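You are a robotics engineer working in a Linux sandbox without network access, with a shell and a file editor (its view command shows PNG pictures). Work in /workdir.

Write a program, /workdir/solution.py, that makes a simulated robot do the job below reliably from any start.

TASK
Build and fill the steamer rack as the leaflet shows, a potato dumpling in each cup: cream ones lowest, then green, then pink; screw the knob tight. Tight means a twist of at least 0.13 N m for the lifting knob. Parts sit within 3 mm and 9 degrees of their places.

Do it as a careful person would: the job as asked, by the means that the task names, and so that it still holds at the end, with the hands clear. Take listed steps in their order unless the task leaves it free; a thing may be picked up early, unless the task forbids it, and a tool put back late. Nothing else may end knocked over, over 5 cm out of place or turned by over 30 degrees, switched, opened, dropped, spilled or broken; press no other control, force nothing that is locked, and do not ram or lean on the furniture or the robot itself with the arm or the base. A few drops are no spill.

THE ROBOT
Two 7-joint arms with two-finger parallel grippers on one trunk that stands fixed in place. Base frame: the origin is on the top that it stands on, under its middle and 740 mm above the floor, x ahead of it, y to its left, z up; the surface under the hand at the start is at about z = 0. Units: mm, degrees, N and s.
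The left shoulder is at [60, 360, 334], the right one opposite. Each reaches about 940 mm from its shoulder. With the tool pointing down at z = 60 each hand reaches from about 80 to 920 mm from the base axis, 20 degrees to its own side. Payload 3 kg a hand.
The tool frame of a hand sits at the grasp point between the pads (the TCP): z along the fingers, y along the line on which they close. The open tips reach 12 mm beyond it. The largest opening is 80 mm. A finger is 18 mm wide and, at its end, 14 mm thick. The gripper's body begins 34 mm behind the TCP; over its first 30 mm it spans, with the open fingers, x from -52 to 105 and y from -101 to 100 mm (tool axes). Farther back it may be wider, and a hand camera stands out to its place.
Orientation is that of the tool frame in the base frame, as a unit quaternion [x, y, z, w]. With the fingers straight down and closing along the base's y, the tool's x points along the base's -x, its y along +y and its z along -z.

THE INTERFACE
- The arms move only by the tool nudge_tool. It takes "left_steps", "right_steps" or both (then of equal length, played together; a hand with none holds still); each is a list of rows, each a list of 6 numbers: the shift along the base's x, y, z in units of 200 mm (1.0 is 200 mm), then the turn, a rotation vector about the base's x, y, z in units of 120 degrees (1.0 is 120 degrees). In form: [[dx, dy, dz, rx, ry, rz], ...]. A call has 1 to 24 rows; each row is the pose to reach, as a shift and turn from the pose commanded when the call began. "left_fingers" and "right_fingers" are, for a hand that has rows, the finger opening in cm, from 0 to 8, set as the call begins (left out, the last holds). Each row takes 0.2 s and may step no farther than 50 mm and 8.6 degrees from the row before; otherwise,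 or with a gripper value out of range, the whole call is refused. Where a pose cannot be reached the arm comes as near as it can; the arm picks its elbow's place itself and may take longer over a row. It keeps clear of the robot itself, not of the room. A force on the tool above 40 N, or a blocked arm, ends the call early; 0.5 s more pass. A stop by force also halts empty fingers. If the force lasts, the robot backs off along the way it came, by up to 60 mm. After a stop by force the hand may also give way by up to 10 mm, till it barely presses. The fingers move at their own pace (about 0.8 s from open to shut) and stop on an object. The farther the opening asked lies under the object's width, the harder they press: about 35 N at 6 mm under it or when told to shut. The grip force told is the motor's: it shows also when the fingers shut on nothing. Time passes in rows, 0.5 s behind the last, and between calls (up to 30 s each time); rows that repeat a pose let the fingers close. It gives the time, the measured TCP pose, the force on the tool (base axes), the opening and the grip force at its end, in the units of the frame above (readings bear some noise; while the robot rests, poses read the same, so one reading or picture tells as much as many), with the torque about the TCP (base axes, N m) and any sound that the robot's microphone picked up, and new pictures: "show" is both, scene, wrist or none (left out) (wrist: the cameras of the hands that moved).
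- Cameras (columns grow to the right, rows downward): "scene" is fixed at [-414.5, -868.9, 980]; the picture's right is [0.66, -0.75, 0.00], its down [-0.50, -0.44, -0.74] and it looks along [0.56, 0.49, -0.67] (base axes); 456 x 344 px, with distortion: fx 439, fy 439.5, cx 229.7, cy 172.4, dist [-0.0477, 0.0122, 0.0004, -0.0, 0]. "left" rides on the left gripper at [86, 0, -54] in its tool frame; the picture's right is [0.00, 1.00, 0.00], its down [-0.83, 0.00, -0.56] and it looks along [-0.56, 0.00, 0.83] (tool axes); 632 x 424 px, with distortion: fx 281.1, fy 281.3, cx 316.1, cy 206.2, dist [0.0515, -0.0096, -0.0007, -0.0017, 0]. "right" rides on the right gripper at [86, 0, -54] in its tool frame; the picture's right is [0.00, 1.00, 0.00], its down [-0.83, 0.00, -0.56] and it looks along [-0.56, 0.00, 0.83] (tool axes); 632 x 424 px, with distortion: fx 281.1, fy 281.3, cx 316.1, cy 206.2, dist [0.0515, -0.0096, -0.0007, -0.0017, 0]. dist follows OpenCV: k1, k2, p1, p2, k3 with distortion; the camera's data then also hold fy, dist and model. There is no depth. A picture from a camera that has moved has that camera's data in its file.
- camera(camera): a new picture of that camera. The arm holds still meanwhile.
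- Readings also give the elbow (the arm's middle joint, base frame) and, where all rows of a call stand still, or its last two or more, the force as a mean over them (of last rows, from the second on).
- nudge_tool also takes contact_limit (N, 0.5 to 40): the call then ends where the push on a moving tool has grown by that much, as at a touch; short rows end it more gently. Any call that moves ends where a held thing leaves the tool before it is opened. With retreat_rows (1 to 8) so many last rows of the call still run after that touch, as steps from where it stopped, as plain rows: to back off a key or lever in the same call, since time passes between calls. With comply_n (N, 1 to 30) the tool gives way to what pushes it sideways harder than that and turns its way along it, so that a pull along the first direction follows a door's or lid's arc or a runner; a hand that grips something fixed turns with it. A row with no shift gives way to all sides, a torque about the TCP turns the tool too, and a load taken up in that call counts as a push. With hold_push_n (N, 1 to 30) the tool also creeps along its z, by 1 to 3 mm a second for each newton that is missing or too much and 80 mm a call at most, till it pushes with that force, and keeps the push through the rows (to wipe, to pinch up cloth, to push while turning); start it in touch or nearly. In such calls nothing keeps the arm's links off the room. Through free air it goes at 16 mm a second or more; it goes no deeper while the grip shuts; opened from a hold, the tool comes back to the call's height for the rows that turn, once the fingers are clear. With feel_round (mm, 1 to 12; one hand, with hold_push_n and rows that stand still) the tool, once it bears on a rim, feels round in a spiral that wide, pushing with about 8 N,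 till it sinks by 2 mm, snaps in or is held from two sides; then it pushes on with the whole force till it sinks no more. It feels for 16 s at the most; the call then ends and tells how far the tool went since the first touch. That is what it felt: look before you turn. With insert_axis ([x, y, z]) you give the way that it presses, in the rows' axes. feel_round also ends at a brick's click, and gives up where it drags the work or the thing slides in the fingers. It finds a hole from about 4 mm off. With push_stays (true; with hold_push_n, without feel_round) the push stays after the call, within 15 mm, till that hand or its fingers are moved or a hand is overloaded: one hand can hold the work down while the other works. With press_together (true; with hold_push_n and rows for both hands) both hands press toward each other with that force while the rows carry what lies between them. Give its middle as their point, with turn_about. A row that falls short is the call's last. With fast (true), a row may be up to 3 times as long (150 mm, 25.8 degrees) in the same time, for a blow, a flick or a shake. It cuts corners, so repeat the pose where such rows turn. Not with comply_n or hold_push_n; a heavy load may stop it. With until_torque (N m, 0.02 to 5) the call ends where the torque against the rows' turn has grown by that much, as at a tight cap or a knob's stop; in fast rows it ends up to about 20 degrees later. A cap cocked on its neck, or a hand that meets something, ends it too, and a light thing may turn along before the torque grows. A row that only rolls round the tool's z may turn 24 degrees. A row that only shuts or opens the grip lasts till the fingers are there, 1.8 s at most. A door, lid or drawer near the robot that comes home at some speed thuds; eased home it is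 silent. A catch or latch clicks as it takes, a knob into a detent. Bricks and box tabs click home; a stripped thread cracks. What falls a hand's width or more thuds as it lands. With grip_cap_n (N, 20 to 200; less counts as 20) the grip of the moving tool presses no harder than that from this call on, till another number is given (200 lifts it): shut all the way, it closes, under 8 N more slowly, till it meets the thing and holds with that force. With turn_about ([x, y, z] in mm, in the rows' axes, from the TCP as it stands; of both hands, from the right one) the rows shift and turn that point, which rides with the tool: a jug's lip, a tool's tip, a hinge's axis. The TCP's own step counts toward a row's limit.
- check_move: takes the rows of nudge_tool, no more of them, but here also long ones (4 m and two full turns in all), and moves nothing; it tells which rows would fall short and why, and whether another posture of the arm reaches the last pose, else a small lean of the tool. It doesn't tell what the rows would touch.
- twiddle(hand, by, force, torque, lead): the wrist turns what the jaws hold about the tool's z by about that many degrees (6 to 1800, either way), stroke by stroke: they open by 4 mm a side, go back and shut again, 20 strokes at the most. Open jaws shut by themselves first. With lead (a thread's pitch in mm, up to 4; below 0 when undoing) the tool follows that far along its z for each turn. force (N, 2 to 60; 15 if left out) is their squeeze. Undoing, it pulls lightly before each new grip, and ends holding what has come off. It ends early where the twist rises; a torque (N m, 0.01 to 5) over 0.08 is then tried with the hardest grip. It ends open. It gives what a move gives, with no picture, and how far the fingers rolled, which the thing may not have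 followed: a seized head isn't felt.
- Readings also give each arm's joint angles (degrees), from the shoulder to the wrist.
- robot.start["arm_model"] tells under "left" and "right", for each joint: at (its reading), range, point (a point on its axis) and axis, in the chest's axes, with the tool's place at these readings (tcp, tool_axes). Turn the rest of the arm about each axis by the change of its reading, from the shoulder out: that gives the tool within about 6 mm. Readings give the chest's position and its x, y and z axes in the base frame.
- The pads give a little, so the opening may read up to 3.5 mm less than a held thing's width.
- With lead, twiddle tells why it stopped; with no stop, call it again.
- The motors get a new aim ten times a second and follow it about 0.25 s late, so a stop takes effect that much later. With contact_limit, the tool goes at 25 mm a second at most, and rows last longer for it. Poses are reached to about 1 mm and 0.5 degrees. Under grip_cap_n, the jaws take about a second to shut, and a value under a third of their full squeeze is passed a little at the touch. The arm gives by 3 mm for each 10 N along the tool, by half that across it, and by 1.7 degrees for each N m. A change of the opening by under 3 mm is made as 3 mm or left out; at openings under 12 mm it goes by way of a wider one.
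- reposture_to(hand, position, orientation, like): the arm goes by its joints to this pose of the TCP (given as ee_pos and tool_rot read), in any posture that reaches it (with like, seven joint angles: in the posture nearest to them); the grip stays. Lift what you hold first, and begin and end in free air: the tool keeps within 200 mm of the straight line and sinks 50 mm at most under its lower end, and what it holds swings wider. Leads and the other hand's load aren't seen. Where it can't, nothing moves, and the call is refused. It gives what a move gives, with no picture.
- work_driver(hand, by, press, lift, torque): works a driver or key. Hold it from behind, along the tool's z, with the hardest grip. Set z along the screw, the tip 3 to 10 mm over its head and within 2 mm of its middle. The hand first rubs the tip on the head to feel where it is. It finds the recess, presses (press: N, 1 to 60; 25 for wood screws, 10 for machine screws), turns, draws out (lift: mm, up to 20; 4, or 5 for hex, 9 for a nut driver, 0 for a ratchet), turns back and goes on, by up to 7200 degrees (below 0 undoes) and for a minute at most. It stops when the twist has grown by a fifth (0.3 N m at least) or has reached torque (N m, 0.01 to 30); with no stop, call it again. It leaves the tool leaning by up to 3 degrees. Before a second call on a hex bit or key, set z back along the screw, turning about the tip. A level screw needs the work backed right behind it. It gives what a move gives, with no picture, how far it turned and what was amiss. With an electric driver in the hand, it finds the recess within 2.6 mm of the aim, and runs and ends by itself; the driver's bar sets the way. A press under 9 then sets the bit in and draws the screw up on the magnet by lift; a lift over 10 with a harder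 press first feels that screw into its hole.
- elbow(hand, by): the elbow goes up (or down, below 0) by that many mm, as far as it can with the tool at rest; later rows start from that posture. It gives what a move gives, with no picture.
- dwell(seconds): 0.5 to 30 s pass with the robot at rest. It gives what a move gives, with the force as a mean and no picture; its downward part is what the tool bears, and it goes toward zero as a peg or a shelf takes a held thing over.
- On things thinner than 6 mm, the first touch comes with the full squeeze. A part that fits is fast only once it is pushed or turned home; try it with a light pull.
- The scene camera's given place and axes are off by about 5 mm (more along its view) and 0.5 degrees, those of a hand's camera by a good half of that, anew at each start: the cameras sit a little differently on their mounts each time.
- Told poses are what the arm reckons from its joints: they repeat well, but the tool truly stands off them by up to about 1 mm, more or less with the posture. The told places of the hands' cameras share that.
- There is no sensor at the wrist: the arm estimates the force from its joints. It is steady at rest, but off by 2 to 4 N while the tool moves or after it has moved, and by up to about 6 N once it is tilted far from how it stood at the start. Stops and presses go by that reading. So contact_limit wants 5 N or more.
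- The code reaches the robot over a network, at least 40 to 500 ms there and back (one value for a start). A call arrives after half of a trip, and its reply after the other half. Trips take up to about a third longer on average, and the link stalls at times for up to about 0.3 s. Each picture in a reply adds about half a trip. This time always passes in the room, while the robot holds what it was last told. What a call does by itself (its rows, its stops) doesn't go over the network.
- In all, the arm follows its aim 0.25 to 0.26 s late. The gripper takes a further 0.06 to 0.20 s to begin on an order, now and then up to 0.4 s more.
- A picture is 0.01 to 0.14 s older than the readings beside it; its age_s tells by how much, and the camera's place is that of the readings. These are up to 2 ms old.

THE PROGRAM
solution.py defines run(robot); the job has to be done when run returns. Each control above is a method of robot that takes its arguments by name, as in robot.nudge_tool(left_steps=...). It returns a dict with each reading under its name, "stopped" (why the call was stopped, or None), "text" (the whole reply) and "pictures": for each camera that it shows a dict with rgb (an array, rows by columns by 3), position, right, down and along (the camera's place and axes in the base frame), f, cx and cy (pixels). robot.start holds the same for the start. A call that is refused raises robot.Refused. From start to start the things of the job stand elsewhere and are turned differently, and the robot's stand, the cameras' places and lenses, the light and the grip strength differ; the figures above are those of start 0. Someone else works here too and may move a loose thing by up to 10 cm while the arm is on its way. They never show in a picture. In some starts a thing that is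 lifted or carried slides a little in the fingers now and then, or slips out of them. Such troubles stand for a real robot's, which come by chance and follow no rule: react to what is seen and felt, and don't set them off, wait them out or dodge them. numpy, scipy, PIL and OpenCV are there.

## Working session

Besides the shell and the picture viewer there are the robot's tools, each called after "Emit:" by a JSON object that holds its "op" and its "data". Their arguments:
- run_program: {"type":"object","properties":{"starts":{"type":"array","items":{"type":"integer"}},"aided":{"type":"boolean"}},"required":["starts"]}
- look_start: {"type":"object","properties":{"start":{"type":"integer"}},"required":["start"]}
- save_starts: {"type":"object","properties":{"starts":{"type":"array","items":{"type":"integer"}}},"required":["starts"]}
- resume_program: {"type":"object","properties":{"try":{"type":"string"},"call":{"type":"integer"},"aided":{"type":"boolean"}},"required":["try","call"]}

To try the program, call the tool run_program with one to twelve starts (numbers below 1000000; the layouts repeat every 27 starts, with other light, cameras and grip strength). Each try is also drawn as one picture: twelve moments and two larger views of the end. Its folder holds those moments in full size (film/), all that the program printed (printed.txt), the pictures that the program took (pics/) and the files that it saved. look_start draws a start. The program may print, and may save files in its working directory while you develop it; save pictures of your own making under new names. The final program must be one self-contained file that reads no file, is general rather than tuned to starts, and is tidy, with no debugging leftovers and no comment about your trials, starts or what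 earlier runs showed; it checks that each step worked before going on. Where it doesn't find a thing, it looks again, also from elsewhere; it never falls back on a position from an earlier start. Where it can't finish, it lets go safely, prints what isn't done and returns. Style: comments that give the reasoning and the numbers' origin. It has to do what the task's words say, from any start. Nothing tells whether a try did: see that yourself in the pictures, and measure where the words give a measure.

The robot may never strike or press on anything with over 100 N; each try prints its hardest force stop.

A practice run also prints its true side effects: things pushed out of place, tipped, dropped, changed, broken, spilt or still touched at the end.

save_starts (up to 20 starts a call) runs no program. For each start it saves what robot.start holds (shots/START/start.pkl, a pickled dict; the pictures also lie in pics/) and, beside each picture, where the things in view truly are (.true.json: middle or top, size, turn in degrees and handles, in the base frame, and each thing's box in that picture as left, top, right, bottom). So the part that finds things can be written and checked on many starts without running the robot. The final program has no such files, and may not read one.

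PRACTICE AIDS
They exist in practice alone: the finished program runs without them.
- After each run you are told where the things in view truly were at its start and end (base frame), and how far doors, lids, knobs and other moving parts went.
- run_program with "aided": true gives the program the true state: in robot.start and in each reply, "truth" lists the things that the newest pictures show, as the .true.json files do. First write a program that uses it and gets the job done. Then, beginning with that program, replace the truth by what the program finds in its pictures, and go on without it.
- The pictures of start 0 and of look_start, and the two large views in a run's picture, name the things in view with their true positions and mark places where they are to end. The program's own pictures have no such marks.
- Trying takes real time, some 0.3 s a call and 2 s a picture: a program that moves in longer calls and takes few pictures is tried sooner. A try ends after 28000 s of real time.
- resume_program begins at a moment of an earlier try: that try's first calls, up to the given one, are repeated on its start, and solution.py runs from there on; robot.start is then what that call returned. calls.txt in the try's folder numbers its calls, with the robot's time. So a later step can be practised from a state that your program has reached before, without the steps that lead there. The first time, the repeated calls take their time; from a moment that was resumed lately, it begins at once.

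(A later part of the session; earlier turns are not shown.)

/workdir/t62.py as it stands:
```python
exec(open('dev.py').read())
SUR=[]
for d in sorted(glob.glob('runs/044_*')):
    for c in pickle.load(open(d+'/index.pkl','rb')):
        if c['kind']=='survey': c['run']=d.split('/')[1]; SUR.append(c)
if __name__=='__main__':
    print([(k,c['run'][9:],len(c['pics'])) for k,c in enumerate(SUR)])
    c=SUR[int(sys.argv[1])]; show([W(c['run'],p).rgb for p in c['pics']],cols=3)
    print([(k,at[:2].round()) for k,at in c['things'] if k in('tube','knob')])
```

View /workdir/v/a.png

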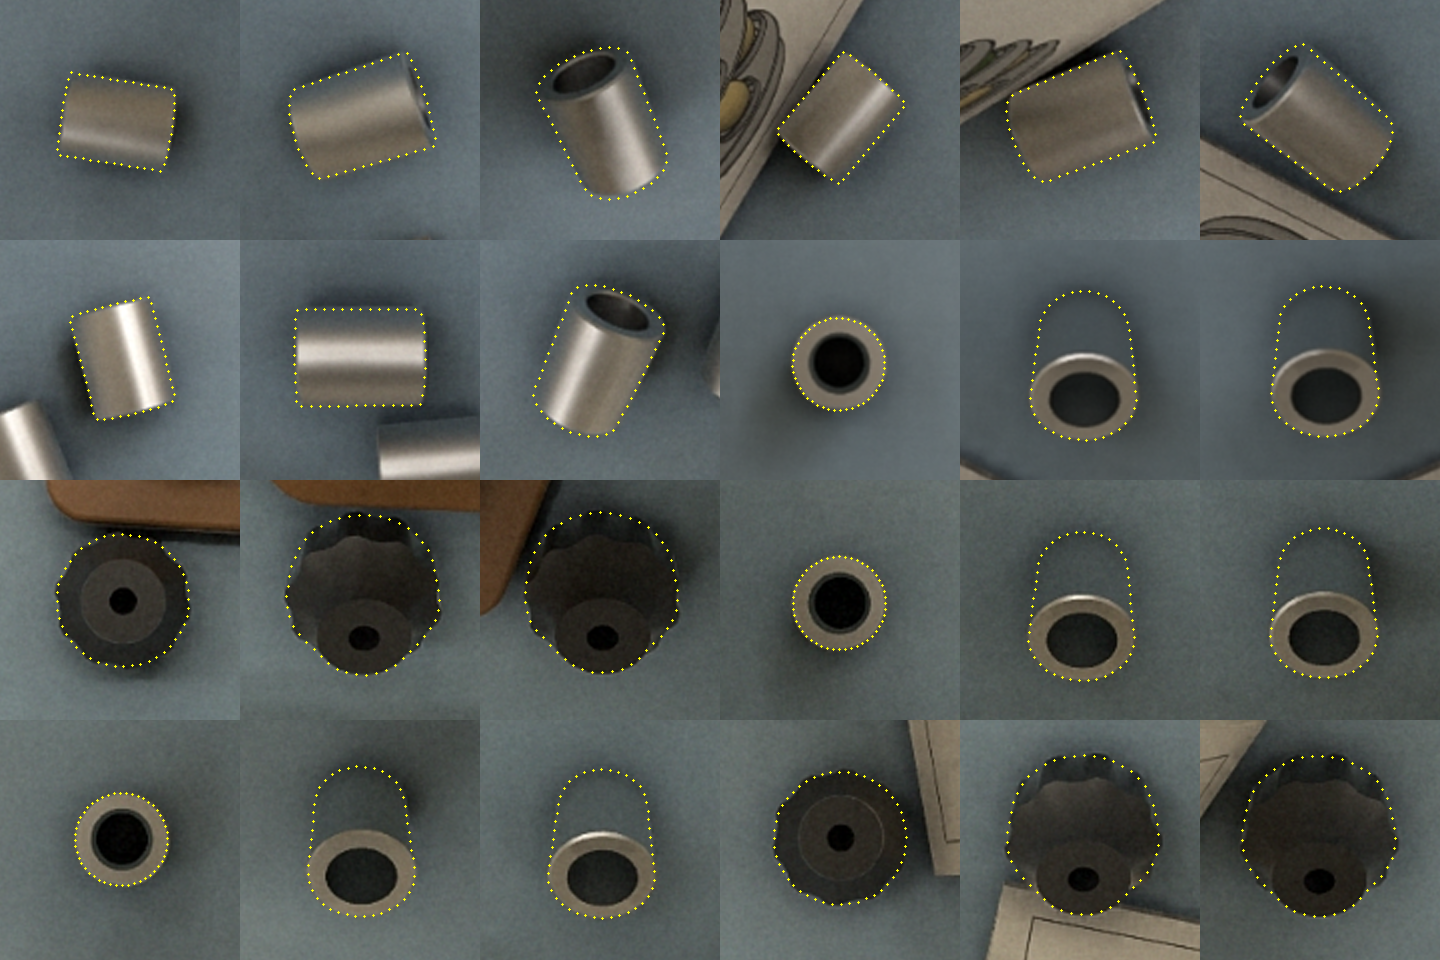

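```bash
cd /workdir; python t62.py 0 | tail -1
```

```text
[('tube', array([ 193., -208.])), ('tube', array([ 299., -311.]))]
```

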